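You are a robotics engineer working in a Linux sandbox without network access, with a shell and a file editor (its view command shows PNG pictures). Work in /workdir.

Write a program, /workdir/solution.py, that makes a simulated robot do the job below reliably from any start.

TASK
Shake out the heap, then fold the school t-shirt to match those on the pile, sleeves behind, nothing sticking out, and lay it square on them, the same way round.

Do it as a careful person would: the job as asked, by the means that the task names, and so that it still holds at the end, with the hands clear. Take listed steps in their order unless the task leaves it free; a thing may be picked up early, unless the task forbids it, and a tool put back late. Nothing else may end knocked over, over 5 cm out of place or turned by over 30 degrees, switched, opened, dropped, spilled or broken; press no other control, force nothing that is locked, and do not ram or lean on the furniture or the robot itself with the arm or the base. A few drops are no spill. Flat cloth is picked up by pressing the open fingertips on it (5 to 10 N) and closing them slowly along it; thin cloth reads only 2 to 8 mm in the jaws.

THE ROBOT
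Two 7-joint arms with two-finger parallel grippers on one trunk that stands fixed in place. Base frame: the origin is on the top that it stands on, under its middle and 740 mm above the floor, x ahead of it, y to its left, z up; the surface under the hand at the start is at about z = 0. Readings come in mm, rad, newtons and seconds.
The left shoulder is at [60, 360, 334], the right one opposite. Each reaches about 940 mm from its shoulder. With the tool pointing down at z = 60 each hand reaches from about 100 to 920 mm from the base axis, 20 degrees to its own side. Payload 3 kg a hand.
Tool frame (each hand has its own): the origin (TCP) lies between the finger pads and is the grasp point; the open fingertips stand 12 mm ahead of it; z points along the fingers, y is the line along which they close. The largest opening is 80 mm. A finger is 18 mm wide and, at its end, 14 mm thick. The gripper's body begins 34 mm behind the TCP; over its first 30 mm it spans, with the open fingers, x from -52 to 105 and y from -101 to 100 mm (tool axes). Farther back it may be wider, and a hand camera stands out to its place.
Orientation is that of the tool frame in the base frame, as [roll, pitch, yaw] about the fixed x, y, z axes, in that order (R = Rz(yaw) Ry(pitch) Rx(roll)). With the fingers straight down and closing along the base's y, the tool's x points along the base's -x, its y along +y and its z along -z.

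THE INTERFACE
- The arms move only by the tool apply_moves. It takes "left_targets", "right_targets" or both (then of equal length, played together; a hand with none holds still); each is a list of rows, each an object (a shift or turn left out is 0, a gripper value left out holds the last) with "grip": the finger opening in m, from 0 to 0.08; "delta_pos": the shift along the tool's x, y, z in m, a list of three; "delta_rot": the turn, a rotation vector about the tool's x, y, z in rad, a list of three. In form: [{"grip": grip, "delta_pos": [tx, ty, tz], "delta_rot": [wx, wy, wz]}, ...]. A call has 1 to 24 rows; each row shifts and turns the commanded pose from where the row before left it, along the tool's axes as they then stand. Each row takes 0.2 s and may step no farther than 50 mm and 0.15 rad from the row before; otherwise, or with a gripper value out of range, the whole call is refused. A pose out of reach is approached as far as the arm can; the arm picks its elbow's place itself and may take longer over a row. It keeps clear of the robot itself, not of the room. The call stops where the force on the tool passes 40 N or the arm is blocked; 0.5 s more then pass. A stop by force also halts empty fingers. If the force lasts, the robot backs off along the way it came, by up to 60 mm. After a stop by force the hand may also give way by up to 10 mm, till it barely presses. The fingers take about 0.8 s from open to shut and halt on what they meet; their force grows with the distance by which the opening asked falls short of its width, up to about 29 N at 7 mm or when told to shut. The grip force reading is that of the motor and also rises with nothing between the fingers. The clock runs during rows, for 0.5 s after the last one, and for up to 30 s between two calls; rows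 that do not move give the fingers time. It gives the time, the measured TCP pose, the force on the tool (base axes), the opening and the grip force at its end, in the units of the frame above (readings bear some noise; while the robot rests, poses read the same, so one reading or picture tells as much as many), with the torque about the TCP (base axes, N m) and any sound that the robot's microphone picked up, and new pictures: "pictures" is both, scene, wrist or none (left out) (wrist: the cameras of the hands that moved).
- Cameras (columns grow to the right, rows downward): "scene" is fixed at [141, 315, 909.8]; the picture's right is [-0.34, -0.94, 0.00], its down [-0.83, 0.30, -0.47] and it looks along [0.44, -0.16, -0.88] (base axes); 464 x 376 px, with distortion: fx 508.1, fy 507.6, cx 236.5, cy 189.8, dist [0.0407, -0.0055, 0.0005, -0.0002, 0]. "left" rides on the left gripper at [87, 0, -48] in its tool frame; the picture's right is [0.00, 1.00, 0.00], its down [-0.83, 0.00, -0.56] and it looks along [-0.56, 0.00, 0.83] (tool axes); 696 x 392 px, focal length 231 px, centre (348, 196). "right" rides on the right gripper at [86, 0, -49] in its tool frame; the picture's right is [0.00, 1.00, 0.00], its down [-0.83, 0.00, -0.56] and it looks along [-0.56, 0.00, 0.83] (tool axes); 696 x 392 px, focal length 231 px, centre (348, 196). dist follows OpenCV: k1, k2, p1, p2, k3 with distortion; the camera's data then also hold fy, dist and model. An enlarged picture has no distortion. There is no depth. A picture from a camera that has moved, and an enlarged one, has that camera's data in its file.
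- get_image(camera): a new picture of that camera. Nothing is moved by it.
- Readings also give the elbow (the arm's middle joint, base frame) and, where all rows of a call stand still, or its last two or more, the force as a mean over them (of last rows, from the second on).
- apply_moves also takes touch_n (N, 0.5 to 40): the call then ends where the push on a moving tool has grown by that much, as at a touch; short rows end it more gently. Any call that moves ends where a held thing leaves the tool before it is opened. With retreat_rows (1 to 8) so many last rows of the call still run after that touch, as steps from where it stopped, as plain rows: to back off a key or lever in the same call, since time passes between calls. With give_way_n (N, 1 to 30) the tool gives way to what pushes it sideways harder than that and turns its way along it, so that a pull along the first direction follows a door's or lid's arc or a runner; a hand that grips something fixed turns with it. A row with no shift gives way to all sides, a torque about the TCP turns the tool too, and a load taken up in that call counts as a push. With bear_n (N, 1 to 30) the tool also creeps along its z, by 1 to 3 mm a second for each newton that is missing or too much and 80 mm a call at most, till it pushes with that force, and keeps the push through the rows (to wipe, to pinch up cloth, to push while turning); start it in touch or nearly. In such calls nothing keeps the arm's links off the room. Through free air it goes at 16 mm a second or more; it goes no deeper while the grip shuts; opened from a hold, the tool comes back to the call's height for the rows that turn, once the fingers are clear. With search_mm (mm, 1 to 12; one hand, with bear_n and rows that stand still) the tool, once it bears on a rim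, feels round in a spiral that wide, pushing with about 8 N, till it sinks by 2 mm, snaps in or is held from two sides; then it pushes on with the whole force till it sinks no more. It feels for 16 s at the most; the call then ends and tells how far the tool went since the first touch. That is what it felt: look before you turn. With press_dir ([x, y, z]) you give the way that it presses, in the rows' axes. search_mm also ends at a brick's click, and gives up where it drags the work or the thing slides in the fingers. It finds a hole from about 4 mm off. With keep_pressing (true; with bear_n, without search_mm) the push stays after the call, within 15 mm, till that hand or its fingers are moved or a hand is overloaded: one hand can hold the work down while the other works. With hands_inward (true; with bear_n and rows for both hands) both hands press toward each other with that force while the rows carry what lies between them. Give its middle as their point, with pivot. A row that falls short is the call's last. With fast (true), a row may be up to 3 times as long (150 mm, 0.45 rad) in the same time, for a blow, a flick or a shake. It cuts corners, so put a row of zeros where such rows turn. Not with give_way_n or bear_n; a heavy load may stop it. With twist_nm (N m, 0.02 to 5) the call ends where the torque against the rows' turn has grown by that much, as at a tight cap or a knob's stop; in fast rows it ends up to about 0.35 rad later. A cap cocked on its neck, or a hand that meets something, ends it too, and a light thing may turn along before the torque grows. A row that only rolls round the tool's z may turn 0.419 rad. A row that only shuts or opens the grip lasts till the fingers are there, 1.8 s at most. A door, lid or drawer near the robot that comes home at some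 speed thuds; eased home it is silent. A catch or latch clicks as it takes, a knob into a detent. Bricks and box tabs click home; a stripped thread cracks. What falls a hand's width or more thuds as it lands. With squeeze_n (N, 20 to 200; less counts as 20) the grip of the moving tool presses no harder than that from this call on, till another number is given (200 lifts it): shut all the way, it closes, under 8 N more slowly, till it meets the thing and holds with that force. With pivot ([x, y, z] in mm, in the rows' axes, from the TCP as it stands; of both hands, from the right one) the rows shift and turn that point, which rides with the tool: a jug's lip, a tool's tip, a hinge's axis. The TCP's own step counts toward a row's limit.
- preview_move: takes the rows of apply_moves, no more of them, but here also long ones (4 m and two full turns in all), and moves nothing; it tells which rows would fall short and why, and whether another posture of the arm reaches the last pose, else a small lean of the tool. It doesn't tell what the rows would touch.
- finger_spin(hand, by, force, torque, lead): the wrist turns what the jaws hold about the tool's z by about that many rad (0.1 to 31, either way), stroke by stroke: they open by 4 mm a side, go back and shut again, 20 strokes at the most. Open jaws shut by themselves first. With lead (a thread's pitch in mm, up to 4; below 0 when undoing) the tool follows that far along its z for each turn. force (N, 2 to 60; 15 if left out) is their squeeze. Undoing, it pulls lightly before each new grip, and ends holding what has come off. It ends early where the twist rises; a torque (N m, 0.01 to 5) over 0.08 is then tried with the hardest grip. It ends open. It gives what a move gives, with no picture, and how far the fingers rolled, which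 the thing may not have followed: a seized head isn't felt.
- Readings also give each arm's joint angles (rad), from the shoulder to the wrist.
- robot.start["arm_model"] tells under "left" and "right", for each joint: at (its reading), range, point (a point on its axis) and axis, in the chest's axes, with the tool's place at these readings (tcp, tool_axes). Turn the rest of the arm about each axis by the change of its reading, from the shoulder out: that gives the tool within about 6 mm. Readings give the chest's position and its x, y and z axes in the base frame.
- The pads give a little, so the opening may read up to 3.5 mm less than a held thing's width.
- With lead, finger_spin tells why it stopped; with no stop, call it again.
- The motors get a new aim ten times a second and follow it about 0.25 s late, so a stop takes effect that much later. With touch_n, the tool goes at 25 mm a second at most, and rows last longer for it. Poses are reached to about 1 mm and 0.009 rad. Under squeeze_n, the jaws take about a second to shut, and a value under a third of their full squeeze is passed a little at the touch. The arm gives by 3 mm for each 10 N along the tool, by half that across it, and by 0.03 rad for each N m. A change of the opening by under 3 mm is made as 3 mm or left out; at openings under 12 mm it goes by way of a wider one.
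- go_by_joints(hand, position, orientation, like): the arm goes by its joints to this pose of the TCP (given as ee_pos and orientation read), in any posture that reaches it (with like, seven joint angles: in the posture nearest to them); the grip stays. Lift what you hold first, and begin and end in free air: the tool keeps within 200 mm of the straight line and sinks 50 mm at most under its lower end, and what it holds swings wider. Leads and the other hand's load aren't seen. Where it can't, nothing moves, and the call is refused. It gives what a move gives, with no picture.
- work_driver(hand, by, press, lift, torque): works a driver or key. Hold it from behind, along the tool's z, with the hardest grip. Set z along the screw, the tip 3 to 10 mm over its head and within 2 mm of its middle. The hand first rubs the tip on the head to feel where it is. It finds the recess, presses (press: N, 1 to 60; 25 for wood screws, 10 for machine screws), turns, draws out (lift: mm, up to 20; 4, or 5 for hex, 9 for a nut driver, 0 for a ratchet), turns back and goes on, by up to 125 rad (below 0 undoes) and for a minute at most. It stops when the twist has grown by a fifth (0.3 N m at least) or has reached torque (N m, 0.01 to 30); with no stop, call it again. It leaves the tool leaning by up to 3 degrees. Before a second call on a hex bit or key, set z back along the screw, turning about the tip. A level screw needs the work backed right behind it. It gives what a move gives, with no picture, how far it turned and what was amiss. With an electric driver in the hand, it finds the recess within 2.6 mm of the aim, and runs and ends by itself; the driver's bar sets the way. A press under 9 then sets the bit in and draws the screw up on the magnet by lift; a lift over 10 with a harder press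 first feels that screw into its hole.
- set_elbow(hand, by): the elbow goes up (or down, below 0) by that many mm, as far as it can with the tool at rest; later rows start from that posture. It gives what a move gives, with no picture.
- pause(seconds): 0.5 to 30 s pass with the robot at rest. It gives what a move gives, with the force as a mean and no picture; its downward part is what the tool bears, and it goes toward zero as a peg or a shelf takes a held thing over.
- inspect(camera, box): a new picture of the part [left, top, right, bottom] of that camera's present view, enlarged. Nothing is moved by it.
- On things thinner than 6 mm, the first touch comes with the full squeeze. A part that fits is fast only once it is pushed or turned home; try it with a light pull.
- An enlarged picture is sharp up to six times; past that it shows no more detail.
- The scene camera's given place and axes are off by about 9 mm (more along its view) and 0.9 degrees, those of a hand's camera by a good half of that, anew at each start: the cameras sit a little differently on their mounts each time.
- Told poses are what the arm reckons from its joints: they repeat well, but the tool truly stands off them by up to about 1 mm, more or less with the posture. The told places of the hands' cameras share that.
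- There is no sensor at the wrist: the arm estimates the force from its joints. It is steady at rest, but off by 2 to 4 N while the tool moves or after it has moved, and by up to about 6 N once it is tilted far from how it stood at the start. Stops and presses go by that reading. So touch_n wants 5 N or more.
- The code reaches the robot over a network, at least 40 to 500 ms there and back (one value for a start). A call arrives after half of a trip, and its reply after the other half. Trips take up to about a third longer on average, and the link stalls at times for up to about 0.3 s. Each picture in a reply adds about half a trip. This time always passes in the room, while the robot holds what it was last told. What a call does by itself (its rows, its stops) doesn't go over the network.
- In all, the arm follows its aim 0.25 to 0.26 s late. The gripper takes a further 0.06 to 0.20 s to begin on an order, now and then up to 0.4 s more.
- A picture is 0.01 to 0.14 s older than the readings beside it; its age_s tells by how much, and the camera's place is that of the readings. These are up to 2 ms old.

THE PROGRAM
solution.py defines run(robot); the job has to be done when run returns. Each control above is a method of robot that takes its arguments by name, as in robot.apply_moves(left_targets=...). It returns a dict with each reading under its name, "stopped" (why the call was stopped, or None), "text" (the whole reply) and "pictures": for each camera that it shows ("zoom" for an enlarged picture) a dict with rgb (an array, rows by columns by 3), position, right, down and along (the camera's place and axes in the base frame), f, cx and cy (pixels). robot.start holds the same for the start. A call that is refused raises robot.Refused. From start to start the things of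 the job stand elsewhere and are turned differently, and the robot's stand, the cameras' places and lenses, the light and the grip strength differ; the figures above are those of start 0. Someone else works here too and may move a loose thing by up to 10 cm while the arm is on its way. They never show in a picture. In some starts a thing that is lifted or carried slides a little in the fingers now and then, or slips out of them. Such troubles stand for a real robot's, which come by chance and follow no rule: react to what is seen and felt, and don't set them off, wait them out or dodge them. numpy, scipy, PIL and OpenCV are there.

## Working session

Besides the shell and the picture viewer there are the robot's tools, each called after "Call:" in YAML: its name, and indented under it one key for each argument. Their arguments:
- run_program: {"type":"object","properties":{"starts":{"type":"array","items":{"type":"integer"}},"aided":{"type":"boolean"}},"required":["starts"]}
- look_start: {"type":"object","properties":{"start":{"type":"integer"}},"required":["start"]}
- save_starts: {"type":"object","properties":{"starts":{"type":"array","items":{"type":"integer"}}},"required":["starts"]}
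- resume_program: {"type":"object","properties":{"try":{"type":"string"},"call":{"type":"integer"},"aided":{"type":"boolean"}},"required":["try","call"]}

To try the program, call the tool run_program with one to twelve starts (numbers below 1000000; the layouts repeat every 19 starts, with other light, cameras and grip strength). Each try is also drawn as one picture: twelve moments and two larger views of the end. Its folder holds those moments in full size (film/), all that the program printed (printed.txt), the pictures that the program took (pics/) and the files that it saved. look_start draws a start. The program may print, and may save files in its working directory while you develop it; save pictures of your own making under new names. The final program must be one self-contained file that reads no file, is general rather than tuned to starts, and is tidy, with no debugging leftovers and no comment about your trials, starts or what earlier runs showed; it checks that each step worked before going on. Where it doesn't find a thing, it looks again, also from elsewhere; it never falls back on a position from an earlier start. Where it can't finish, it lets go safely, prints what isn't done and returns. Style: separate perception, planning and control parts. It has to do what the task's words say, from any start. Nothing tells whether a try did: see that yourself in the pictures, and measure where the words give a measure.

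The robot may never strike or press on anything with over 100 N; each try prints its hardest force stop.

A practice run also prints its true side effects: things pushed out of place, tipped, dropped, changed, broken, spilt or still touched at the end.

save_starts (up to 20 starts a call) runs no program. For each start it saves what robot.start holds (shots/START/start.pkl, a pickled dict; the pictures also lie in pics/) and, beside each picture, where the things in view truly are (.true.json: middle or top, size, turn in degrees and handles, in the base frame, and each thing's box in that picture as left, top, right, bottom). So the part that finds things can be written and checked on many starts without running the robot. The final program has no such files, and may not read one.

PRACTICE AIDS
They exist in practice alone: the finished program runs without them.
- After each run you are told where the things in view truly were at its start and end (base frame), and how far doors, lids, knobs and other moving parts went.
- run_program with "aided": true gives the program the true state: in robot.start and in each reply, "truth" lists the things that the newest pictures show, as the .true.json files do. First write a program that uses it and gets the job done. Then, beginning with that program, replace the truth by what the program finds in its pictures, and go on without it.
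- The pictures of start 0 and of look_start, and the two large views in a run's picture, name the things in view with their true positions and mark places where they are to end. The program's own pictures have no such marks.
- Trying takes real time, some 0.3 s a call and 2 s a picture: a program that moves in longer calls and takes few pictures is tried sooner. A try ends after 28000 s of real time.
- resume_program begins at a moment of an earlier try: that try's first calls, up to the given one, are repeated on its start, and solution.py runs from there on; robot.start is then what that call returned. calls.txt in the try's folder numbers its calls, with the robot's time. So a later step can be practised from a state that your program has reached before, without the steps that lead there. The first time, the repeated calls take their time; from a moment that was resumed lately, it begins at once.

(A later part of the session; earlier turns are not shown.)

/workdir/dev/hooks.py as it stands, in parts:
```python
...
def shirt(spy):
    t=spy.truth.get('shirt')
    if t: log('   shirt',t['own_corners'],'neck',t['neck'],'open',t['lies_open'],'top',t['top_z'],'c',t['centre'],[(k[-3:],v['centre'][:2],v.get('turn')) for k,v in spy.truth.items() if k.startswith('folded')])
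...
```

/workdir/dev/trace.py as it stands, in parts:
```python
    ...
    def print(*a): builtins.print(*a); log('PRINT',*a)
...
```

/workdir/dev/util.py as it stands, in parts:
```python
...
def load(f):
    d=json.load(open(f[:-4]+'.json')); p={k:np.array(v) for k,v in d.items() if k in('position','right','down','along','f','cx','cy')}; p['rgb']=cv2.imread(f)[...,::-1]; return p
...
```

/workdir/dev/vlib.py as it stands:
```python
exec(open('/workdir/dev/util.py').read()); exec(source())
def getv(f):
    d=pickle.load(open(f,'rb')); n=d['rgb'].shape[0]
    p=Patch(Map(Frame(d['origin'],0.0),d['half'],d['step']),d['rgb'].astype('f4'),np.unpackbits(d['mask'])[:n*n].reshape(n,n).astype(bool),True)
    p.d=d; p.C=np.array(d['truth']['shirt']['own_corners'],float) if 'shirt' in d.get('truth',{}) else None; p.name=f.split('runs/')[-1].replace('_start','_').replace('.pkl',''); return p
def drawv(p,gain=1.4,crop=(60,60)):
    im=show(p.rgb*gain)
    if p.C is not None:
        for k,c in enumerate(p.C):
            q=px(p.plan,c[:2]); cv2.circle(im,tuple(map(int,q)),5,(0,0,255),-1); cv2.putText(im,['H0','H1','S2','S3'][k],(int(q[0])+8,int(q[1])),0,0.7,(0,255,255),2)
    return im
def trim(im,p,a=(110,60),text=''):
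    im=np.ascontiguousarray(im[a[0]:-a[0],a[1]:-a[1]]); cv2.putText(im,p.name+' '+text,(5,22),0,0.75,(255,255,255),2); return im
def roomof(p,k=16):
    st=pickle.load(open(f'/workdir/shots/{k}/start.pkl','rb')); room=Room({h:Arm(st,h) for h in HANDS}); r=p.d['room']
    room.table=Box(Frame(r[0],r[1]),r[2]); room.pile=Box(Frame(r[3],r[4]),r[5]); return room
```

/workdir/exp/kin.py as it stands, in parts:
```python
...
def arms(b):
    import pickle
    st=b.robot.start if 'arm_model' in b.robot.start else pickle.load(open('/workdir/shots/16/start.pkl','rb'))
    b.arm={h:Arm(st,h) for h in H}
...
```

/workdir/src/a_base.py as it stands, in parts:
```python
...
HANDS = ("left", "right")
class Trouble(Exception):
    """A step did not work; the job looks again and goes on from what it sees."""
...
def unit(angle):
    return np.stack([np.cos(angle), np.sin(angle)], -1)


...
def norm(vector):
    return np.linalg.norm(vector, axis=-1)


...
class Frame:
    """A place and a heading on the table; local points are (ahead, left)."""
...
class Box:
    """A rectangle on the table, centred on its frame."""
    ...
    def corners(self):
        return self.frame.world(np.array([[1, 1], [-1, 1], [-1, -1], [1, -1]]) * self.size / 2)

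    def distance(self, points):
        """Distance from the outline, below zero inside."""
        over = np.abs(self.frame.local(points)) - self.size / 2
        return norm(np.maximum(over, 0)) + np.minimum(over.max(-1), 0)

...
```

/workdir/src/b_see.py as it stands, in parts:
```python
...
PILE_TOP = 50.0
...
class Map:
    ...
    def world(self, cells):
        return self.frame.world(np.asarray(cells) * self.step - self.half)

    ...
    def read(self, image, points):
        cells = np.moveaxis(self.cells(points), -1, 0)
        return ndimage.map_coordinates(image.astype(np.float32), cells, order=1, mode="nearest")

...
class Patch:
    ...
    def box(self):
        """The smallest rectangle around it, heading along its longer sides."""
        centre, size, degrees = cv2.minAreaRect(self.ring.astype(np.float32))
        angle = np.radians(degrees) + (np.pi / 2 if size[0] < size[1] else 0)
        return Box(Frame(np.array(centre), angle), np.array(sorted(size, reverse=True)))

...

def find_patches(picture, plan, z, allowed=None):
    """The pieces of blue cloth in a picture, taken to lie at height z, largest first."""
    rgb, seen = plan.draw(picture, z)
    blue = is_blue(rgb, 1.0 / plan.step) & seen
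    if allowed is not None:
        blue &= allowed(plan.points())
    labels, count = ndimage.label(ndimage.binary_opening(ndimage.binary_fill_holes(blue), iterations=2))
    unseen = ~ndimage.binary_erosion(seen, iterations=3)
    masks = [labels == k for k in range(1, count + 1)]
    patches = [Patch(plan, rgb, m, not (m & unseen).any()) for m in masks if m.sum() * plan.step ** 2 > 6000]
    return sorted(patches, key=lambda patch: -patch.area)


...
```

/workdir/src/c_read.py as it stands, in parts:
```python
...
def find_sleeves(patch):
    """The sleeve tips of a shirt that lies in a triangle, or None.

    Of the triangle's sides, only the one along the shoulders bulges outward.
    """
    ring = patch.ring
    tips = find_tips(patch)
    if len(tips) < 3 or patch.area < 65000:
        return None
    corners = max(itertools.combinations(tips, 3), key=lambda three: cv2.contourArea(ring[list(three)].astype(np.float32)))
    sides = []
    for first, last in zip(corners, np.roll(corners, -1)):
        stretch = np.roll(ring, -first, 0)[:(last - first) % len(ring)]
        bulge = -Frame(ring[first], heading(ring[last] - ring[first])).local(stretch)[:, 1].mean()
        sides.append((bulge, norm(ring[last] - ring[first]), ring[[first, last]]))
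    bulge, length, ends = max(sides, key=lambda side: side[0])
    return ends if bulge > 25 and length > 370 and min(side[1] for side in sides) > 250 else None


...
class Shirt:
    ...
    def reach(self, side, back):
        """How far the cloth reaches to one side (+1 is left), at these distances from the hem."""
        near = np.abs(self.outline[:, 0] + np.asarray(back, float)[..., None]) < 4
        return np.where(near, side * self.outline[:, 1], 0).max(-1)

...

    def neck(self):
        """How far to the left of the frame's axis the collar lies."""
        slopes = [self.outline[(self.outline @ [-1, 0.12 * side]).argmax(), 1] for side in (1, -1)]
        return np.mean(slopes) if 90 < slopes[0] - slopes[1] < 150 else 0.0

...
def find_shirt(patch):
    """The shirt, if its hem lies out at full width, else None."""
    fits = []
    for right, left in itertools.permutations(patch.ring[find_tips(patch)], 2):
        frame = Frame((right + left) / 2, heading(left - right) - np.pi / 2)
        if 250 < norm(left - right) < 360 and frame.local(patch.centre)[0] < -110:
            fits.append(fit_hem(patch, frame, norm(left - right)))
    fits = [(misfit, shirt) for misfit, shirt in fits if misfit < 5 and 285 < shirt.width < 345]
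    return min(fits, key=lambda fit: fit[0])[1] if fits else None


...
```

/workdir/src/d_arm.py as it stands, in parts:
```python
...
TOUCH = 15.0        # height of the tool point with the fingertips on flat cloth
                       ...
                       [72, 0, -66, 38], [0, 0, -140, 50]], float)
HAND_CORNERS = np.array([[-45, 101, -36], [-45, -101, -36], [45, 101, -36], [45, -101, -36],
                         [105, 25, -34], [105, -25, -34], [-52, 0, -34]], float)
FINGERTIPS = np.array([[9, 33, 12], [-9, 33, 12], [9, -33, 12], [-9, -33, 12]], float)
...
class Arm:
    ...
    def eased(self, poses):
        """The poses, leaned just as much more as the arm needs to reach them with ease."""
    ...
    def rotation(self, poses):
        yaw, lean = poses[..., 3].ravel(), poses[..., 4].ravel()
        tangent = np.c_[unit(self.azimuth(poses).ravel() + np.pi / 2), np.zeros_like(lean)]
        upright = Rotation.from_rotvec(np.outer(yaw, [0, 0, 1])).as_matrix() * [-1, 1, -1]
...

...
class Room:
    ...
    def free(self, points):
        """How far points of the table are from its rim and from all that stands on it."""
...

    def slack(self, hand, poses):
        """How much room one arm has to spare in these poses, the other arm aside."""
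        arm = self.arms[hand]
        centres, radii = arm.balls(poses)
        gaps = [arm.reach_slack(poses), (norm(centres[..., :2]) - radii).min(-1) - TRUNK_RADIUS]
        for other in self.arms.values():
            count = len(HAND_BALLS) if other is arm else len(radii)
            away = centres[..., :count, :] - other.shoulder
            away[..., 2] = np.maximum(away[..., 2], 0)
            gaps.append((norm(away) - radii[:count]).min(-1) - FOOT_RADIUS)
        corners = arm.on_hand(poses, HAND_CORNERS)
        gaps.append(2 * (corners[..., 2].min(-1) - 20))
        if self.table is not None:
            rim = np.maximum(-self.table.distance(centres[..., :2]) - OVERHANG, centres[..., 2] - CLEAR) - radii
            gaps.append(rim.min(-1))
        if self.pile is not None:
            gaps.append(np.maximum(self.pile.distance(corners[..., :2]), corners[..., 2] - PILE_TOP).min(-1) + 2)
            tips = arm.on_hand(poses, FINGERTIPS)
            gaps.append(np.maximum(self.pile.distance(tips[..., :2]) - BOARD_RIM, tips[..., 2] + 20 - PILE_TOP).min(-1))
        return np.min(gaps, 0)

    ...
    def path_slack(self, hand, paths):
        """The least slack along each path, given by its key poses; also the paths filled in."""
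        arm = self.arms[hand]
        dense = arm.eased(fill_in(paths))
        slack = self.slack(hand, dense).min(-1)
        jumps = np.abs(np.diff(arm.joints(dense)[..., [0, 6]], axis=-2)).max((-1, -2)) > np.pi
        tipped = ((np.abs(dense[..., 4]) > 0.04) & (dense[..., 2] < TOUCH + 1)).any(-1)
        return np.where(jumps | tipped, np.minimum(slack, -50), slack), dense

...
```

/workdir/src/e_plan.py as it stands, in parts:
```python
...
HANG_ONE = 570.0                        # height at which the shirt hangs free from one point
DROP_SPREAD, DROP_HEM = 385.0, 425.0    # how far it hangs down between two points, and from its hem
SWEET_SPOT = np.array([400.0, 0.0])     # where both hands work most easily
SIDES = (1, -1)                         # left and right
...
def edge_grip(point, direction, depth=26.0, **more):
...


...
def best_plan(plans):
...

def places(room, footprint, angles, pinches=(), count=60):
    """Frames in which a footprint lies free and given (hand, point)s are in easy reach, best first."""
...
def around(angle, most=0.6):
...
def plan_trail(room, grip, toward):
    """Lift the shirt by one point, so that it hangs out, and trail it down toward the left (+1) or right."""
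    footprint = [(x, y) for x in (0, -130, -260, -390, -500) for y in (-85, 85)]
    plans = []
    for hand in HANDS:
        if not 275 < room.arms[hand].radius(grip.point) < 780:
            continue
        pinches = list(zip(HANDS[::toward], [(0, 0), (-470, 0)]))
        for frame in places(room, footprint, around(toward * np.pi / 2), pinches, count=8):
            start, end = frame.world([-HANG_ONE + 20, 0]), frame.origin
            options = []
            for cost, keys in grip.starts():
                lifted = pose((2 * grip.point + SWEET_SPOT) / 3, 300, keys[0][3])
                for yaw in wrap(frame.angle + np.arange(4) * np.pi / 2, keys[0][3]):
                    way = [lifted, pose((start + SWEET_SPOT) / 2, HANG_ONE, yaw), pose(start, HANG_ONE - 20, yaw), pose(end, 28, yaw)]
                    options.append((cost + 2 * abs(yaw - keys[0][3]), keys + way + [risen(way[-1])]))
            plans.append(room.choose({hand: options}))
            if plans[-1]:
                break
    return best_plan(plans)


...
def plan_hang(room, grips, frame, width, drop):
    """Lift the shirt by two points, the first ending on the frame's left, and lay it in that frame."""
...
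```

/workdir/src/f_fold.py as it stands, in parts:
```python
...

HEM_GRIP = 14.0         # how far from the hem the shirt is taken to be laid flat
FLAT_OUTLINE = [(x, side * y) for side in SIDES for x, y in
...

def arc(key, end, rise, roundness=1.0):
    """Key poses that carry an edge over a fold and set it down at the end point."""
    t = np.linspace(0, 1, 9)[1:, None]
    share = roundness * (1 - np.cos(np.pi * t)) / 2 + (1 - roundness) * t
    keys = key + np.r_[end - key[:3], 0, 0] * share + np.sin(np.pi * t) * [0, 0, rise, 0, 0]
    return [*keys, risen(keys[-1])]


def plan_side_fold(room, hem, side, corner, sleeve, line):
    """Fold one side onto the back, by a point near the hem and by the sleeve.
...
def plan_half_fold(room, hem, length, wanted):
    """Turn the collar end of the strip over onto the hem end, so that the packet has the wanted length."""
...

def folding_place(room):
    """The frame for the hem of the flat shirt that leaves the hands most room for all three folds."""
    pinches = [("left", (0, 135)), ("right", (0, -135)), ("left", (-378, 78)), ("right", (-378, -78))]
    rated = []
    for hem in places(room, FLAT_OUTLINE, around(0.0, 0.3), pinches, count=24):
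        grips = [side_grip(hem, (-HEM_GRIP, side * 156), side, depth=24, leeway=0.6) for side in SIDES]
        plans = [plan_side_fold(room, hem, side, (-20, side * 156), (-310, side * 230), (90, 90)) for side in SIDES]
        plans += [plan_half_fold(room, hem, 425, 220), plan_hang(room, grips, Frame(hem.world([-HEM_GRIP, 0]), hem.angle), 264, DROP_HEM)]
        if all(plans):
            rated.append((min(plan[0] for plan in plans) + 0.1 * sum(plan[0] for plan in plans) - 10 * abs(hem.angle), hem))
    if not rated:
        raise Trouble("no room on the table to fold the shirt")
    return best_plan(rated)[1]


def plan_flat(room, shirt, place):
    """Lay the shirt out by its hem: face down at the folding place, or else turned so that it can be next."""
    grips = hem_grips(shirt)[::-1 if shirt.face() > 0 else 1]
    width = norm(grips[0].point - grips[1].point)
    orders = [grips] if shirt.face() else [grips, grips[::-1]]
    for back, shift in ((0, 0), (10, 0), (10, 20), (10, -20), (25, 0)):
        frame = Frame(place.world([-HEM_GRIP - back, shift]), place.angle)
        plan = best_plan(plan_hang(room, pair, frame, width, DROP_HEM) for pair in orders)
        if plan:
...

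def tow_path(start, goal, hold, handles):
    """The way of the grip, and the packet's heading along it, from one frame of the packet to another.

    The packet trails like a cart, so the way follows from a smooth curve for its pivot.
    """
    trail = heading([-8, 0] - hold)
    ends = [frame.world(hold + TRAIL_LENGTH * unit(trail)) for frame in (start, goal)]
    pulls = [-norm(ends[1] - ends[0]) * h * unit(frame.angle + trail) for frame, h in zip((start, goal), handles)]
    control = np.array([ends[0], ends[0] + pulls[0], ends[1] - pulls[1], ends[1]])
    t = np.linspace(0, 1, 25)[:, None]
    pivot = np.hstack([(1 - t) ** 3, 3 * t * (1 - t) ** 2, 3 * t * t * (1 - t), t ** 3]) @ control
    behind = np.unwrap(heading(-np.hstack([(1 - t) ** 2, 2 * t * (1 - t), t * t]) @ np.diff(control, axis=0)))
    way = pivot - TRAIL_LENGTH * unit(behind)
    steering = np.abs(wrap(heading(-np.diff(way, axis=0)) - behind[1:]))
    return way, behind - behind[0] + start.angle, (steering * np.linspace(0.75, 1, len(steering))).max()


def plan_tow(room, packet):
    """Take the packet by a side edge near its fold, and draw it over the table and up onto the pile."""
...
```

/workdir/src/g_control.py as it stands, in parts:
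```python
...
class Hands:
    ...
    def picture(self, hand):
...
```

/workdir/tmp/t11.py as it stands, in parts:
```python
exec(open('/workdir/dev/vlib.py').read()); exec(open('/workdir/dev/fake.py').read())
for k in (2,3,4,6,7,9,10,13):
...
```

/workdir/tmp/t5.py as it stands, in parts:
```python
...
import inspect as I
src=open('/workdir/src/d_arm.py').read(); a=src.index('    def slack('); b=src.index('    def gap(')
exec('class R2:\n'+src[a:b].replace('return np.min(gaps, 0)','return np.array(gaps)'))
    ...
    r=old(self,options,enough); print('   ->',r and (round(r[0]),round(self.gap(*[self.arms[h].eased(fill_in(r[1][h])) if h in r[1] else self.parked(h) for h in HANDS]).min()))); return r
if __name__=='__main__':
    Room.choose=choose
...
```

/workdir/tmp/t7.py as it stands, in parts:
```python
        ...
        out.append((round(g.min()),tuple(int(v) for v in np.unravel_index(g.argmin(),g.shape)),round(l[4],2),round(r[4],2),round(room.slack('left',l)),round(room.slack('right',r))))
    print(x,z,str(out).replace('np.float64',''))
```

```bash
cd /workdir; for d in runs/03[78]_start*; do echo -n "$(basename $d) "; grep -o "'top', \[[^]]*\]" $d/log.txt | awk -F'[][,]' '{x=$3;y=$4; if(NR==1||(x-px)^2+(y-py)^2>64) printf("(%d,%d)@%d ",x,y,NR); px=x;py=y}'; echo -n " | heap "; grep -m3 -o " c \[[^]]*\]" $d/log.txt | tr '\n' ' '; echo; done; grep -h "LOOK" runs/038*/log.txt | awk '{print $(NF-2),$NF}' | sort | awk '{a[$1]=a[$1]" "int($2/1000)} END{for(k in a) print k,a[k]}'; ls runs/038_start0; head -c 1500 runs/038_start0/printed.txt
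```

```text
037_start0 (316,-461)@1  | heap  c [548.0, 330.0, 32.0]  c [548.0, 330.0, 32.0]  c [423.0, -14.0, 13.0] 
037_start10 (323,-324)@1 (322,-288)@5  | heap  c [490.0, 439.0, 32.0]  c [490.0, 439.0, 32.0]  c [404.0, 68.0, 15.0] 
037_start12 (302,-493)@1  | heap  c [495.0, 309.0, 32.0]  c [495.0, 309.0, 32.0]  c [407.0, 285.0, 33.0] 
037_start13 (300,-346)@1  | heap  c [479.0, 456.0, 32.0]  c [479.0, 456.0, 32.0]  c [414.0, 24.0, 15.0] 
037_start2 (316,-311)@1 (311,-275)@5 (323,-249)@13  | heap  c [411.0, 501.0, 32.0]  c [411.0, 501.0, 32.0]  c [420.0, 85.0, 16.0] 
037_start3 (287,-308)@1 (288,-270)@5 (297,-250)@18  | heap  c [470.0, 476.0, 32.0]  c [470.0, 476.0, 32.0]  c [411.0, 109.0, 16.0] 
037_start4 (300,-291)@1 (308,-270)@5 (308,-236)@11  | heap  c [471.0, 475.0, 32.0]  c [471.0, 475.0, 32.0]  c [400.0, 116.0, 16.0] 
037_start5 (342,-382)@1  | heap  c [471.0, 402.0, 32.0]  c [471.0, 402.0, 32.0]  c [401.0, 12.0, 14.0] 
037_start6 (353,-395)@1  | heap  c [551.0, 421.0, 32.0]  c [551.0, 421.0, 32.0]  c [409.0, 10.0, 18.0] 
037_start7 (307,-320)@1  | heap  c [474.0, 452.0, 32.0]  c [474.0, 452.0, 32.0]  c [438.0, 83.0, 14.0] 
037_start8 (306,-486)@1  | heap  c [502.0, 271.0, 32.0]  c [502.0, 271.0, 32.0]  c [392.0, 0.0, 15.0] 
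037_start9 (337,-365)@1  | heap  c [543.0, 378.0, 32.0]  c [543.0, 378.0, 32.0]  c [401.0, 46.0, 13.0] 
038_start0 (316,-461)@1  | heap  c [548.0, 330.0, 32.0]  c [548.0, 330.0, 32.0]  c [407.0, 19.0, 14.0] 
038_start10 (323,-324)@1  | heap  c [490.0, 439.0, 32.0]  c [490.0, 439.0, 32.0]  c [401.0, 70.0, 16.0] 
038_start12 (302,-493)@1  | heap  c [495.0, 309.0, 32.0]  c [495.0, 309.0, 32.0]  c [395.0, -4.0, 13.0] 
038_start13 (300,-346)@1  | heap  c [479.0, 456.0, 32.0]  c [479.0, 456.0, 32.0]  c [409.0, 81.0, 13.0] 
038_start2 (316,-311)@1  | heap  c [411.0, 501.0, 32.0]  c [411.0, 501.0, 32.0]  c [402.0, 119.0, 12.0] 
038_start3 (287,-308)@1 (295,-281)@6  | heap  c [470.0, 476.0, 32.0]  c [470.0, 476.0, 32.0]  c [444.0, 103.0, 16.0] 
038_start4 (300,-291)@1  | heap  c [471.0, 475.0, 32.0]  c [471.0, 475.0, 32.0]  c [532.0, 42.0, 15.0] 
038_start5 (342,-382)@1  | heap  c [471.0, 402.0, 32.0]  c [471.0, 402.0, 32.0]  c [400.0, 20.0, 16.0] 
038_start6 (353,-395)@1  | heap  c [551.0, 421.0, 32.0]  c [551.0, 421.0, 32.0]  c [406.0, 25.0, 16.0] 
038_start7 (307,-320)@1  | heap  c [474.0, 452.0, 32.0]  c [474.0, 452.0, 32.0]  c [444.0, 86.0, 16.0] 
038_start8 (306,-486)@1  | heap  c [502.0, 271.0, 32.0]  c [502.0, 271.0, 32.0]  c [420.0, 4.0, 11.0] 
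038_start9 (337,-365)@1  | heap  c [543.0, 378.0, 32.0]  c [543.0, 378.0, 32.0]  c [444.0, 73.0, 13.0] 
['hem']  100 103 111 119 122 123 126 131 138 138
['flap5']  109 109 87
[]  28 28 29 29 29 29 29 29 29 29 30 31 35 35 36 36 36 36 36 36 36 36 36 36
['sh135']  133 137
['flap0']  102
['spread']  100 101 101 102 102 103 103 107 109 112 57 78 84 85 92 94 95 96 97 97 99
['flap3']  104 96
['shake']  48 49 49 52 52 53 54 55 57 57 58 61 63 65 66
['sh150']  143
['flap1']  114 71
['flap4']  104 127
['sh110']  134
['flap2']  98
calls.txt
film
film.png
log.txt
pics
printed.txt
solution.py
v00.pkl
v01.pkl
v02.pkl
v03.pkl
v04.pkl
v05.pkl
```

```bash
cd /workdir; python3 - <<'E'
import json,glob
for f in sorted(glob.glob('shots/16/*.true.json')+glob.glob('shots/16/pics/*.true.json'))[:3]:
    print(f); print(json.dumps(json.load(open(f)))[:2500])
E
time python3 tmp/t4.py
```

```text
shots/16/pics/000_left.true.json
{"time_s": 0.0, "things": [{"name": "blue school t-shirt", "centre": [557.0, 304.0, 32.0], "corners": [[579.0, 179.0, 8.0], [645.0, 241.0, 2.0], [508.0, 416.0, 3.0], [469.0, 375.0, 4.0]], "top_z": 111.0, "own_corners": [[479.0, 316.0, 1.0], [551.0, 309.0, 1.0], [585.0, 198.0, 1.0], [519.0, 391.0, 1.0]], "lies_open": 0.21, "neck": [634.0, 265.0, 5.0], "box": [211, 194, 321, 286]}, {"name": "dial", "centre": [800.0, -140.0, 208.0], "moves": "turns", "axis": [0.0, 0.0, -1.0], "pivot": [800.0, -140.0, 199.0], "now": 0.0, "shut_open": [0.0, 355.0], "box": [14, 381, 61, 392]}, {"name": "kitchen timer", "centre": [800.0, -140.0, 177.0], "size": [62.0, 62.0, 34.0], "yaw": 0.0, "tilt": 0, "foot_top_z": [160.0, 195.0], "box": [24, 360, 77, 390]}]}
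shots/16/pics/000_right.true.json
{"time_s": 0.0, "things": [{"name": "blue school t-shirt", "centre": [557.0, 304.0, 32.0], "corners": [[579.0, 179.0, 8.0], [645.0, 241.0, 2.0], [508.0, 416.0, 3.0], [469.0, 375.0, 4.0]], "top_z": 111.0, "own_corners": [[479.0, 316.0, 1.0], [551.0, 309.0, 1.0], [585.0, 198.0, 1.0], [519.0, 391.0, 1.0]], "lies_open": 0.21, "neck": [634.0, 265.0, 5.0], "box": [402, 69, 569, 200]}, {"name": "dial", "centre": [800.0, -140.0, 208.0], "moves": "turns", "axis": [0.0, 0.0, -1.0], "pivot": [800.0, -140.0, 199.0], "now": 0.0, "shut_open": [0.0, 355.0], "box": [192, 338, 218, 365]}, {"name": "kitchen timer", "centre": [800.0, -140.0, 177.0], "size": [62.0, 62.0, 34.0], "yaw": 0.0, "tilt": 0, "foot_top_z": [160.0, 195.0]}]}
shots/16/pics/000_scene.true.json
{"time_s": 0.0, "things": [{"name": "blue school t-shirt", "centre": [557.0, 304.0, 32.0], "corners": [[579.0, 179.0, 8.0], [645.0, 241.0, 2.0], [508.0, 416.0, 3.0], [469.0, 375.0, 4.0]], "top_z": 111.0, "own_corners": [[479.0, 316.0, 1.0], [551.0, 309.0, 1.0], [585.0, 198.0, 1.0], [519.0, 391.0, 1.0]], "lies_open": 0.21, "neck": [634.0, 265.0, 5.0], "box": [210, 255, 336, 383]}, {"name": "dial", "centre": [800.0, -140.0, 208.0], "moves": "turns", "axis": [0.0, 0.0, -1.0], "pivot": [800.0, -140.0, 199.0], "now": 0.0, "shut_open": [0.0, 355.0]}, {"name": "kitchen timer", "centre": [800.0, -140.0, 177.0], "size": [62.0, 62.0, 34.0], "yaw": 0.0, "tilt": 0, "foot_top_z": [160.0, 195.0]}]}
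0 place [621.7   0. ] 0.00 free 88 t8.2 folds [13, 13, 17] half [202.7  78. ]->[562.7  78. ] tow (8, ['right'], ([ 244.3, -521.2,   77. ,   -0.1,    0.3])) turn (([445. , 176.7]), (1.57)) 0.5s relay (([607.7,   0. ]),)
2 place [558.8  97.6] 0.15 free 40 t4.6 folds [15, 0, -4] half [152.7 115.1]->[508.6 168.9] tow (-3, ['right'], ([ 232.5, -364. ,   77. ,   -0.1,    0.7])) turn (([392.6, -83.8]), (-1.42)) 0.2s relay (([545. ,  95.5]),)
3 place [576.7  45. ] 0.00 free 40 t5.5 folds [12, 0, -1] half [157.7 123. ]->[517.7 123. ] tow (20, ['right'], ([ 240.1, -397.9,   77. ,    0.3,    0.6])) turn (([ 400. , -116.7]), (-1.57)) 0.1s relay (([562.7,  45. ]),)
4 place [591.7  60. ] 0.00 free 28 t5.2 folds [10, -5, -3] half [172.7 138. ]->[532.7 138. ] tow (15, ['left'], ([ 261.9, -380. ,   77. ,    3.5,    0. ])) turn (([ 370. , -116.7]), (-1.57)) 0.1s relay (([577.7,  60. ]),)
5 place [588.8 -37.6] -0.15 free 75 t8.1 folds [15, 10, 21] half [206.   99.1]->[561.9  45.3] tow (2, ['left'], ([ 278.4, -444.7,   77. ,    3. ,   -0.3])) turn (([ 422.4, -173.8]), (-1.72)) 0.3s relay (([575. , -35.5]),)
6 place [576.7   0. ] 0.00 free 102 t7.7 folds [15, 11, 20] half [197.7  78. ]->[557.7  78. ] tow (14, ['right'], ([ 294.1, -482.8,   77. ,    0.2,    0.2])) turn (([ 415. , -146.7]), (-1.57)) 0.5s relay (([562.7,   0. ]),)
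7 place [558.8 -22.6] -0.15 free 23 t5.6 folds [6, 3, 8] half [176.  114.1]->[531.9  60.3] tow (11, ['right'], ([ 252.6, -388.4,   77. ,    0.1,    0.5])) turn (([ 362.4, -128.8]), (-1.72)) 0.1s relay (([545. , -20.5]),)
8 place [576.7 -30. ] 0.00 free 71 t5.8 folds [15, 13, 8] half [157.7  48. ]->[517.7  48. ] tow (18, ['right'], ([ 273.5, -579. ,   77. ,    0.5,    0. ])) turn (([400. , 116.7]), (1.57)) 0.3s relay (([562.7, -30. ]),)
9 place [573.8 -37.6] -0.15 free 60 t8.3 folds [15, 10, 25] half [210.8  96.2]->[566.7  42.4] tow (7, ['left'], ([ 275.9, -428. ,   77. ,    3.1,   -0.2])) turn (([ 422.4, -173.8]), (-1.72)) 0.5s relay (([560. , -35.5]),)
10 place [591.7  45. ] 0.00 free 62 t7.1 folds [10, 4, 13] half [212.7 123. ]->[572.7 123. ] tow (9, ['right'], ([ 254.3, -395.8,   77. ,   -0.1,    0.5])) turn (([ 400. , -131.7]), (-1.57)) 0.2s relay (([577.7,  45. ]),)
12 place [558.8  82.6] 0.15 free 72 t5.3 folds [9, 5, 7] half [152.7 100.1]->[508.6 153.9] tow (8, ['right'], ([ 223.2, -551.8,   77. ,   -0.2,    0.3])) turn (([362.4, 128.8]), (1.72)) 0.2s relay (([545. ,  80.5]),)
13 place [558.8  82.6] 0.15 free 70 t5.9 folds [15, 6, 7] half [152.7 100.1]->[508.6 153.9] tow (-2, ['right'], ([ 222.4, -407.6,   77. ,   -0.2,    0.7])) turn (([ 392.6, -113.8]), (-1.42)) 0.2s relay (([545. ,  80.5]),)
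real	1m26.773s
user	1m23.204s
sys	0m2.223s
```

```bash
cd /workdir; ls runs/038_start3/film runs/038_start3/pics | head -70; cat runs/038_start3/calls.txt | sed -n 40,75p | cut -c1-160; cat dev/util.py
```

```text
runs/038_start3/film:
00_0s.png
01_11s.png
02_32s.png
03_48s.png
04_68s.png
05_84s.png
06_101s.png
07_119s.png
08_134s.png
09_150s.png
10_176s.png
11_191s.png

runs/038_start3/pics:
000_left.json
000_left.png
000_right.json
000_right.png
000_scene.json
000_scene.png
002_left.json
002_left.png
003_right.json
003_right.png
005_left.json
005_left.png
006_right.json
006_right.png
009_right.json
009_right.png
012_right.json
012_right.png
014_right.json
014_right.png
016_right.json
016_right.png
019_right.json
019_right.png
022_right.json
022_right.png
023_zoom.json
023_zoom.png
025_left.json
025_left.png
026_zoom.json
026_zoom.png
041_right.json
041_right.png
042_zoom.json
042_zoom.png
057_right.json
057_right.png
058_zoom.json
058_zoom.png
074_right.json
074_right.png
075_zoom.json
075_zoom.png
082_scene.json
082_scene.png
089_right.json
089_right.png
090_zoom.json
090_zoom.png
096_scene.json
096_scene.png
103_right.json
103_right.png
104_zoom.json
40 71.3 s apply_moves
41 75.6 s apply_moves
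42 77.2 s apply_moves
43 79.3 s apply_moves
44 83.9 s apply_moves
45 83.9 s get_image
46 84.2 s inspect
47 90.5 s apply_moves
48 93.4 s apply_moves
49 95.5 s apply_moves
50 96.2 s apply_moves
51 97.7 s apply_moves
52 98.9 s apply_moves
53 100.4 s apply_moves
54 101.4 s apply_moves
55 105.7 s go_by_joints
56 111.1 s apply_moves
57 114.3 s apply_moves
58 114.3 s get_image
59 114.6 s inspect
60 118.8 s apply_moves
61 120.0 s apply_moves
62 122.4 s apply_moves
63 125.9 s apply_moves
64 126.0 s get_image
65 127.6 s apply_moves
66 131.2 s apply_moves
67 132.3 s apply_moves
68 133.7 s apply_moves
69 138.1 s apply_moves
70 138.2 s get_image
71 138.4 s inspect
72 143.5 s apply_moves
73 144.7 s apply_moves
74 147.1 s apply_moves
75 150.3 s apply_moves
import cv2,json,glob,numpy as np,sys,os,pickle,time
np.set_printoptions(precision=1, suppress=True, linewidth=170)
def load(f):
    d=json.load(open(f[:-4]+'.json')); p={k:np.array(v) for k,v in d.items() if k in('position','right','down','along','f','cx','cy')}; p['rgb']=cv2.imread(f)[...,::-1]; return p
def source(): return ''.join(open(f).read() for f in sorted(glob.glob('/workdir/src/*.py')))
def show(rgb): return np.ascontiguousarray(np.clip(rgb,0,255).astype('u1')[::-1,::-1,::-1])
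def px(plan,pts):
    c=plan.cells(pts); n=2*plan.half/plan.step
    return np.round(n-c[...,::-1]).astype(np.int32)
def sheet(ims,cols,scale=1,f='/workdir/tmp/m.png'):
    ims=[cv2.resize(i,None,fx=scale,fy=scale,interpolation=cv2.INTER_AREA) for i in ims]
    h=max(i.shape[0] for i in ims); w=max(i.shape[1] for i in ims); out=[]
    for i in ims:
        c=np.zeros((h,w,3),np.uint8); c[:i.shape[0],:i.shape[1]]=i; out.append(c)
    while len(out)%cols: out.append(out[0]*0)
    cv2.imwrite(f,np.vstack([np.hstack(out[i:i+cols]) for i in range(0,len(out),cols)]))
```

View /workdir/runs/038_start3/film.png

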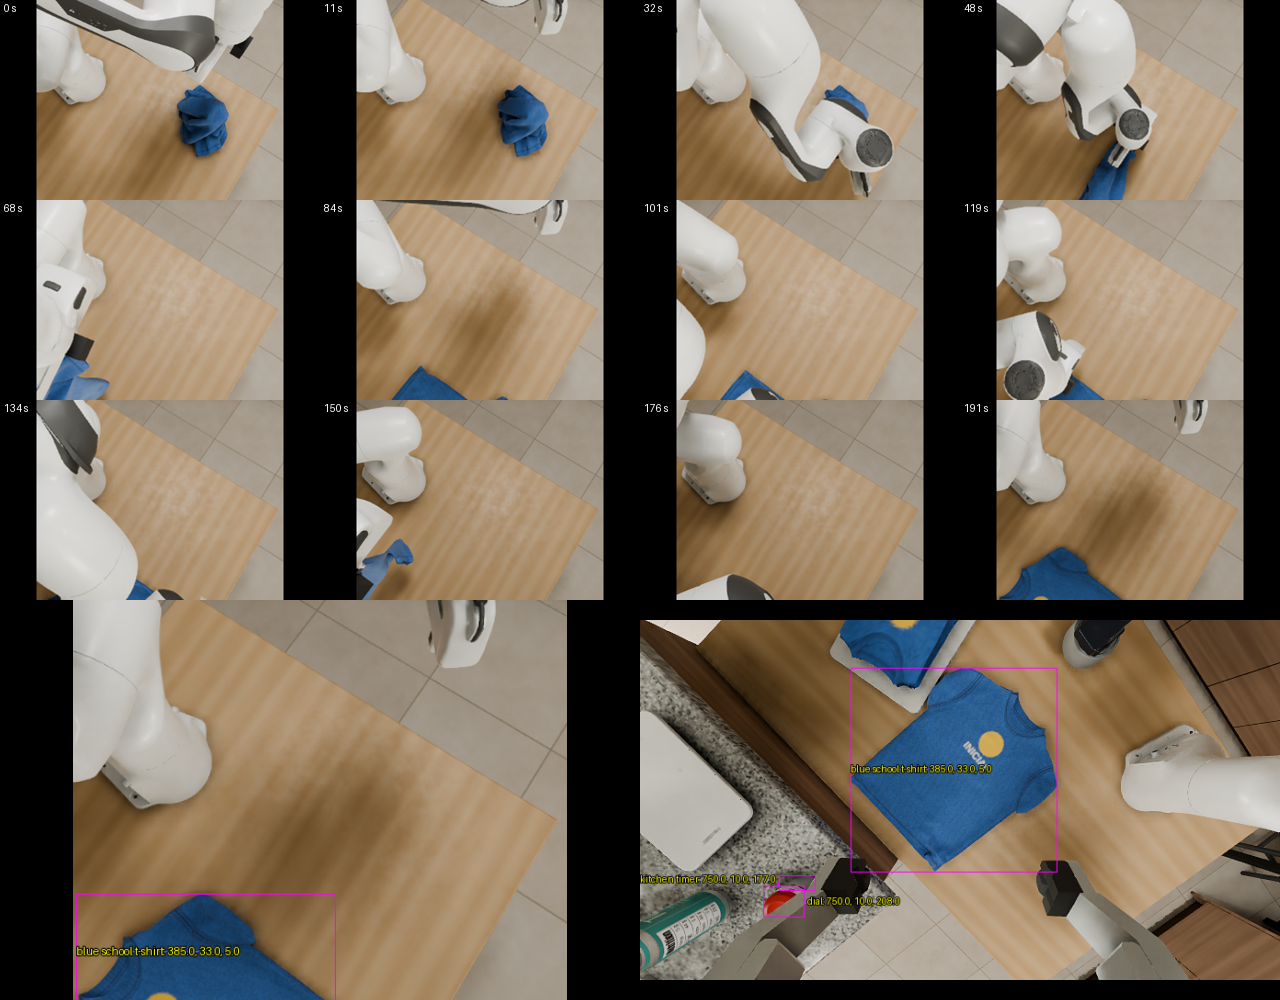

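```bash
cd /workdir; cp -r src tmp/src_038; python3 - <<'E'
import re
def sub(f,a,b,n=1):
    s=open(f).read(); assert s.count(a)>=1,(f,a); open(f,'w').write(s.replace(a,b,n))
# arm
sub('src/d_arm.py','''HAND_CORNERS = np.array([[-45, 101, -36], [-45, -101, -36], [45, 101, -36], [45, -101, -36],
                         [105, 25, -34], [105, -25, -34], [-52, 0, -34]], float)''',
'''HAND_CORNERS = np.array([[x, y, -36] for x in (-32, 32) for y in (-101, -50, 50, 101)]
                        + [[105, 25, -34], [105, -25, -34], [-52, 0, -34]], float)''')
sub('src/d_arm.py','''gaps.append(np.maximum(self.pile.distance(corners[..., :2]), corners[..., 2] - PILE_TOP).min(-1) + 2)''',
'''gaps.append(np.maximum(self.pile.distance(corners[..., :2]) - 12, 2 * (corners[..., 2] - PILE_TOP - 4)).min(-1))''')
sub('src/d_arm.py','''        tipped = ((np.abs(dense[..., 4]) > 0.04) & (dense[..., 2] < TOUCH + 1)).any(-1)
''','''        uneven = (np.abs(arm.rotation(dense)[..., 2, 1]) > 0.04) | (np.abs(dense[..., 4]) > 0.2)
        tipped = (uneven & (dense[..., 2] < TOUCH + 1)).any(-1)
''')
# see
sub('src/b_see.py','''def find_patches(''','''def hidden_by(box, picture, points, z):
    """Which points at height z the pile hides from a camera."""
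    eye = np.asarray(picture["position"])
    shares = [(eye[2] - height) / (eye[2] - z) for height in (z, PILE_TOP / 2, PILE_TOP + 4)]
    return np.min([box.distance(eye[:2] + (points - eye[:2]) * share) for share in shares], 0) < 15


def find_patches(''')
# read
sub('src/c_read.py','patch.area < 65000:','not 55000 < patch.area < 108000:')
sub('src/c_read.py','285 < shirt.width < 345','275 < shirt.width < 345')
sub('src/c_read.py','''    def neck(self):''','''    def edge(self, side):
        """How far the cloth reaches to one side, from near the hem to near the shoulder."""
        return self.reach(side, np.linspace(35, self.length - 70, 10))

    def shoulder(self, side, out):
        """The point of a shoulder that lies so far out from the middle of the collar."""
        line = self.outline[np.abs(self.outline[:, 1] - self.neck() - side * out) < 4]
        return line[line[:, 0].argmin()] if len(line) else self.corner(side)

    def neck(self):''')
sub('src/e_plan.py','DROP_SPREAD, DROP_HEM = 385.0, 425.0    # how far it hangs down between two points, and from its hem',
 'DROP_SPREAD, DROP_HEM, DROP_SHOULDERS = 385.0, 425.0, 400.0     # how far it hangs down from two points')
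sub('src/e_plan.py','''        pinches = list(zip(HANDS[::toward], [(0, 0), (-470, 0)]))
''','''        first, last = HANDS[::toward]
        pinches = [(first, (0, 0)), (last, (-470, 80)), (last, (-470, -80))]
''')
s=open('src/f_fold.py').read()
a=s.index('HEM_GRIP ='); b=s.index('def arc(')
s=s[:a]+'''HEM_GRIP = 20.0         # how far from the hem the shirt is taken at its corners
SHOULDER_GRIP = 376.0   # and at its shoulders
SHOULDER_OUT = 150.0
FLAT_OUTLINE = [(x, side * y) for side in SIDES for x, y in
                ((0, 160), (-130, 160), (-250, 185), (-320, 195), (-380, 150), (-430, 60))]
TRAIL_LENGTH = 170.0    # a towed packet turns about a point this far behind the grip


def hem_grips(hem, corners):
    return [edge_grip(hem.world(corner), hem.angle + np.pi + side * np.pi / 4, depth=30, leeway=np.pi / 4)
            for side, corner in zip(SIDES, corners)]


def plan_by_hem(room, grips, place):
    """Hang the shirt from the corners of its hem, and lay it out with the first one on the left."""
    for back, shift in ((-10, 0), (0, 0), (10, 0), (10, 20), (10, -20), (25, 0)):
        frame = Frame(place.world([-HEM_GRIP - back, shift]), place.angle)
        plan = plan_hang(room, grips, frame, norm(grips[0].point - grips[1].point), DROP_HEM)
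        if plan:
            return *plan, frame
    return None


def plan_by_shoulders(room, hem, shoulders, place):
    """Hang the face-down shirt from its shoulders and lay it out toward the robot, which leaves it smooth."""
    grips = [edge_grip(hem.world(point), hem.angle - side * 0.3, depth=24, leeway=0.6) for side, point in zip(SIDES, shoulders)]
    for back, shift in ((0, 0), (-10, 0), (0, 15), (0, -15)):
        frame = Frame(place.world([-SHOULDER_GRIP - back, shift]), place.angle + np.pi)
        plan = plan_hang(room, grips[::-1], frame, norm(grips[0].point - grips[1].point), DROP_SHOULDERS)
        if plan:
            return *plan, frame
    return None


'''+s[b:]
a=s.index('def folding_place'); b=s.index('def tow_path')
s=s[:a]+'''def folding_place(room):
    """The frame for the hem of the flat shirt that leaves the hands most room to lay it out and fold it."""
    def plans_at(hem):
        for side in SIDES:
            yield plan_side_fold(room, hem, side, (-20, side * 156), (-310, side * 230), (90, 90))
        yield plan_half_fold(room, hem, 425, 220)
        yield plan_by_shoulders(room, hem, [(-375, side * 150) for side in SIDES], hem)
        yield plan_by_hem(room, hem_grips(hem, [(0, side * 156) for side in SIDES]), hem)

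    pinches = [("left", (0, 135)), ("right", (0, -135)), ("left", (-378, 78)), ("right", (-378, -78))]
    rated = []
    for hem in places(room, FLAT_OUTLINE, around(0.0, 0.3), pinches, count=40):
        merits = [plan[0] for plan in itertools.takewhile(bool, plans_at(hem))]
        if len(merits) == 5:
            rated.append((min(merits) + 0.1 * sum(merits) - 10 * abs(hem.angle), hem))
        if len(rated) == 8:
            break
    if not rated:
        raise Trouble("no room on the table to fold the shirt")
    return best_plan(rated)[1]


'''+s[b:]
open('src/f_fold.py','w').write(s)
E
cat > tmp/t4.py <<'E'
exec(open('/workdir/dev/vlib.py').read())
import re,sys
def getroom(k):
    return roomof(getv(f'/workdir/runs/038_start{k}/v01.pkl'),k)
if __name__=='__main__':
  for k in map(int,sys.argv[1:]) if sys.argv[1:] else (0,2,3,4,5,6,7,8,9,10,12,13):
    room=getroom(k); t=time.time()
    try: P=folding_place(room)
    except Trouble as e: print(k,e); continue
    out=f"{k} rim {room.table.corners()[:,0].max():.0f} place {P.origin} {P.angle:.2f} free {room.free(P.world(FLAT_OUTLINE)).min():.0f} t{time.time()-t:.1f}"
    sf=[plan_side_fold(room,P,s,(-20,s*156),(-310,s*230),(90,90)) for s in SIDES]; hf=plan_half_fold(room,P,425,220)
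    sh=plan_by_shoulders(room,P,[(-375,s*150) for s in SIDES],P); sh2=plan_by_shoulders(room,P,[(-395,s*150) for s in SIDES],P)
    out+=f" folds {[round(x[0]) for x in sf+[hf,sh]]} {sh2 and round(sh2[0])} half {hf[1]['left'][3][:2]}->{hf[1]['left'][-2][:2]}"
    end=(hf[1]['left'][-2][:2]+hf[1]['right'][-2][:2])/2
    tw=plan_tow(room,Box(Frame(end+unit(P.angle)*(55-110),P.angle),np.array([220,190.])))
    out+=f" tow {tw and (round(tw[0]),list(tw[1]),room.arms[list(tw[1])[0]].eased(list(tw[1].values())[0][-2]))}"
    print(out.replace('array','').replace('np.float64',''),flush=True)
E
(python3 tmp/t4.py 0 2 3 4 5 6 > tmp/o1 2>&1 & python3 tmp/t4.py 7 8 9 10 12 13 > tmp/o2 2>&1; wait); cat tmp/o1 tmp/o2
```

```text
0 rim 725 place [591.7   0. ] 0.00 free 118 t3.4 folds [12, 12, 25, 11] 2 half [212.7  78. ]->[572.7  78. ] tow (8, ['right'], ([ 243.7, -516.4,   77. ,   -0.1,    0.3]))
2 no room on the table to fold the shirt
3 no room on the table to fold the shirt
4 no room on the table to fold the shirt
5 rim 715 place [606.7  30. ] 0.00 free 93 t3.5 folds [15, 6, 17, 11] None half [207.7 108. ]->[567.7 108. ] tow (6, ['left'], ([ 278.8, -443.9,   77. ,    3.2,   -0.3]))
6 rim 713 place [588.8 -67.6] -0.15 free 53 t3.1 folds [15, 10, 18, 12] 11 half [206.   69.1]->[561.9  15.3] tow (12, ['right'], ([ 307.7, -475.4,   77. ,    0.2,    0.2]))
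7 no room on the table to fold the shirt
8 rim 668 place [561.7   0. ] 0.00 free 86 t9.3 folds [15, 15, 6, 2] 2 half [162.7  78. ]->[522.7  78. ] tow (17, ['right'], ([ 280.1, -575.1,   77. ,    0.5,    0. ]))
9 rim 725 place [573.8 -37.6] -0.15 free 64 t3.2 folds [15, 10, 25, 6] None half [210.8  96.2]->[566.7  42.4] tow (5, ['left'], ([ 274.4, -431.6,   77. ,    3.1,   -0.2]))
10 rim 715 place [606.7  30. ] 0.00 free 38 t7.5 folds [15, -4, 17, -4] None half [207.7 108. ]->[567.7 108. ] tow (10, ['right'], ([ 258.4, -384.6,   77. ,   -0.1,    0.5]))
12 rim 670 place [561.7   0. ] 0.00 free 93 t8.1 folds [10, 6, 4, 3] 2 half [162.7  78. ]->[522.7  78. ] tow (5, ['right'], ([ 230.5, -547.2,   77. ,   -0.2,    0.3]))
13 rim 675 place [591.7  15. ] 0.00 free 37 t6.4 folds [11, -5, 11, -4] None half [147.7  93. ]->[507.7  93. ] tow (-6, ['right'], ([ 224.3, -395.6,   77. ,   -0.2,    0.7]))
```

```bash
cd /workdir; cat > tmp/t6.py <<'E'
exec(open('/workdir/tmp/t4.py').read().split("if __name__")[0])
k=int(sys.argv[1]); room=getroom(k); print(k,room.table.corners(),room.pile)
for ang in eval(sys.argv[2]):
  print('angle',ang,'(rows: collar x; cols: collar y)',list(eval(sys.argv[4])))
  for x in eval(sys.argv[3]):
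    row=f'{x:4d} '
    for y in eval(sys.argv[4]):
        hem=Frame(np.array([x,y])+430*unit(ang),ang)
        ps=[plan_side_fold(room, hem, side, (-20, side * 156), (-310, side * 230), (90, 90)) for side in SIDES]+[plan_half_fold(room, hem, 425, 220),plan_by_shoulders(room, hem, [(-375, side * 150) for side in SIDES], hem),plan_by_hem(room, hem_grips(hem, [(0, side * 156) for side in SIDES]), hem)]
        row+=''.join(c if p else '.' for c,p in zip('LRHSM',ps))+f'{room.free(hem.world(FLAT_OUTLINE)).min():4.0f} | '
    print(row,flush=True)
E
(python3 tmp/t6.py 4 '(-0.15,0,0.15,0.3,0.45)' '(130,160,190)' '(-20,10,40,70,100)' > tmp/o1 2>&1 & python3 tmp/t6.py 2 '(-0.15,0,0.15,0.3,0.45)' '(130,160,190)' '(-20,10,40,70,100)' > tmp/o2 2>&1; wait); cat tmp/o1 tmp/o2
```

```text
4 [[ 669.8  535. ]
 [-148.1  542.2]
 [-157.8 -566.5]
 [ 660.1 -573.7]] Box(frame=Frame(origin=array([ 297.9, -291.4]), angle=np.float64(0.34407618070087376)), size=array([214.5, 177.9]))
angle -0.15 (rows: collar x; cols: collar y) [-20, 10, 40, 70, 100]
 130 L.H.M -53 | L.HSM -25 | L.H.M   3 | LRH..  23 | LRH..  48 | 
 160 L.H.M -63 | L.H.M -35 | L.HSM  -7 | LRH.M  22 | LRH..  43 | 
 190 ..H.. -73 | ..H.. -45 | ..HS. -17 | ..H..  11 | .RH..  13 | 
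angle 0 (rows: collar x; cols: collar y) [-20, 10, 40, 70, 100]
 130 L.H.M -40 | L.H.M -11 | L.H.M  17 | LR...  45 | LR...  68 | 
 160 L.H.M -50 | L.HSM -22 | L.H.M   7 | LRH.M  35 | LR...  60 | 
 190 ..... -46 | ..H.. -28 | ..H..  -1 | ..H..  29 | .....  30 | 
angle 0.15 (rows: collar x; cols: collar y) [-20, 10, 40, 70, 100]
 130 L.H.M -21 | L.H.M   7 | LR..M  35 | LR..M  64 | LR...  47 | 
 160 L.H.M -31 | L.H.M  -2 | LRH.M  28 | LR..M  41 | LR..M  41 | 
 190 L.... -38 | L.HS.  -9 | L.H..  11 | L....  11 | L....  11 | 
angle 0.3 (rows: collar x; cols: collar y) [-20, 10, 40, 70, 100]
 130 L.HSM  -4 | L.H.M  24 | L...M  52 | LR..M  42 | .R..M  29 | 
 160 L.H.. -15 | L.H..  14 | L....  32 | LR...  32 | LR...  33 | 
 190 L.H.. -25 | L.HS.   2 | L.H..   2 | L....   2 | L....   3 | 
angle 0.45 (rows: collar x; cols: collar y) [-20, 10, 40, 70, 100]
 130 L....  13 | L...M  41 | ....M  33 | .R..M  12 | .R..M  -3 | 
 160 L.HS.   3 | L.H..  31 | L....  34 | .R...  34 | .R...  25 | 
 190 L.HS.  -4 | L.H..   4 | L....   4 | L....   4 | L....   5 | 
2 [[ 662.3  564.5]
 [-142.5  571.5]
 [-152.4 -558.6]
 [ 652.5 -565.6]] Box(frame=Frame(origin=array([ 313.6, -307.1]), angle=np.float64(-0.2243573694573089)), size=array([212.2, 176. ]))
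angle -0.15 (rows: collar x; cols: collar y) [-20, 10, 40, 70, 100]
 130 L.H.M -48 | L.HSM -19 | L.H..   7 | LRH..  34 | LRH..  63 | 
 160 L.H.. -45 | L.H.. -27 | L..S.   2 | LR...  31 | LRH..  35 | 
 190 ..... -50 | ..H.. -21 | ..HS.   4 | ..H..   5 | ..H..   5 | 
angle 0 (rows: collar x; cols: collar y) [-20, 10, 40, 70, 100]
 130 L.H.M -42 | L.HSM -13 | L.H.M  16 | LR...  45 | LR...  68 | 
 160 L.H.M -36 | L.HSM  -7 | L.H.M  23 | LRH.M  52 | LR...  52 | 
 190 ..... -29 | ..H..  -0 | ..HS.  21 | .....  22 | .....  22 | 
angle 0.15 (rows: collar x; cols: collar y) [-20, 10, 40, 70, 100]
 130 L.H.M -18 | L.H.M  11 | LR..M  40 | LR..M  63 | LR...  47 | 
 160 L.... -12 | L.H..  18 | L....  33 | LR...  33 | LR...  33 | 
 190 .....  -5 | ..HS.   3 | ..H..   3 | .....   3 | .....   3 | 
angle 0.3 (rows: collar x; cols: collar y) [-20, 10, 40, 70, 100]
 130 L.H.M   9 | LRH.M  39 | LR..M  54 | LR..M  42 | .R..M  30 | 
 160 L....  16 | L.H..  24 | L....  24 | L....  25 | L....  25 | 
 190 L....  -6 | L.H..  -6 | L....  -6 | L....  -5 | L....  -5 | 
angle 0.45 (rows: collar x; cols: collar y) [-20, 10, 40, 70, 100]
 130 L....  37 | LR..M  56 | .R..M  33 | .R..M  12 | .R..M  -3 | 
 160 L.HS.  26 | L.H..  26 | L....  26 | .....  27 | .....  25 | 
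 190 L.H..  -4 | L.H..  -4 | L....  -4 | L....  -3 | L....  -3 | 
```

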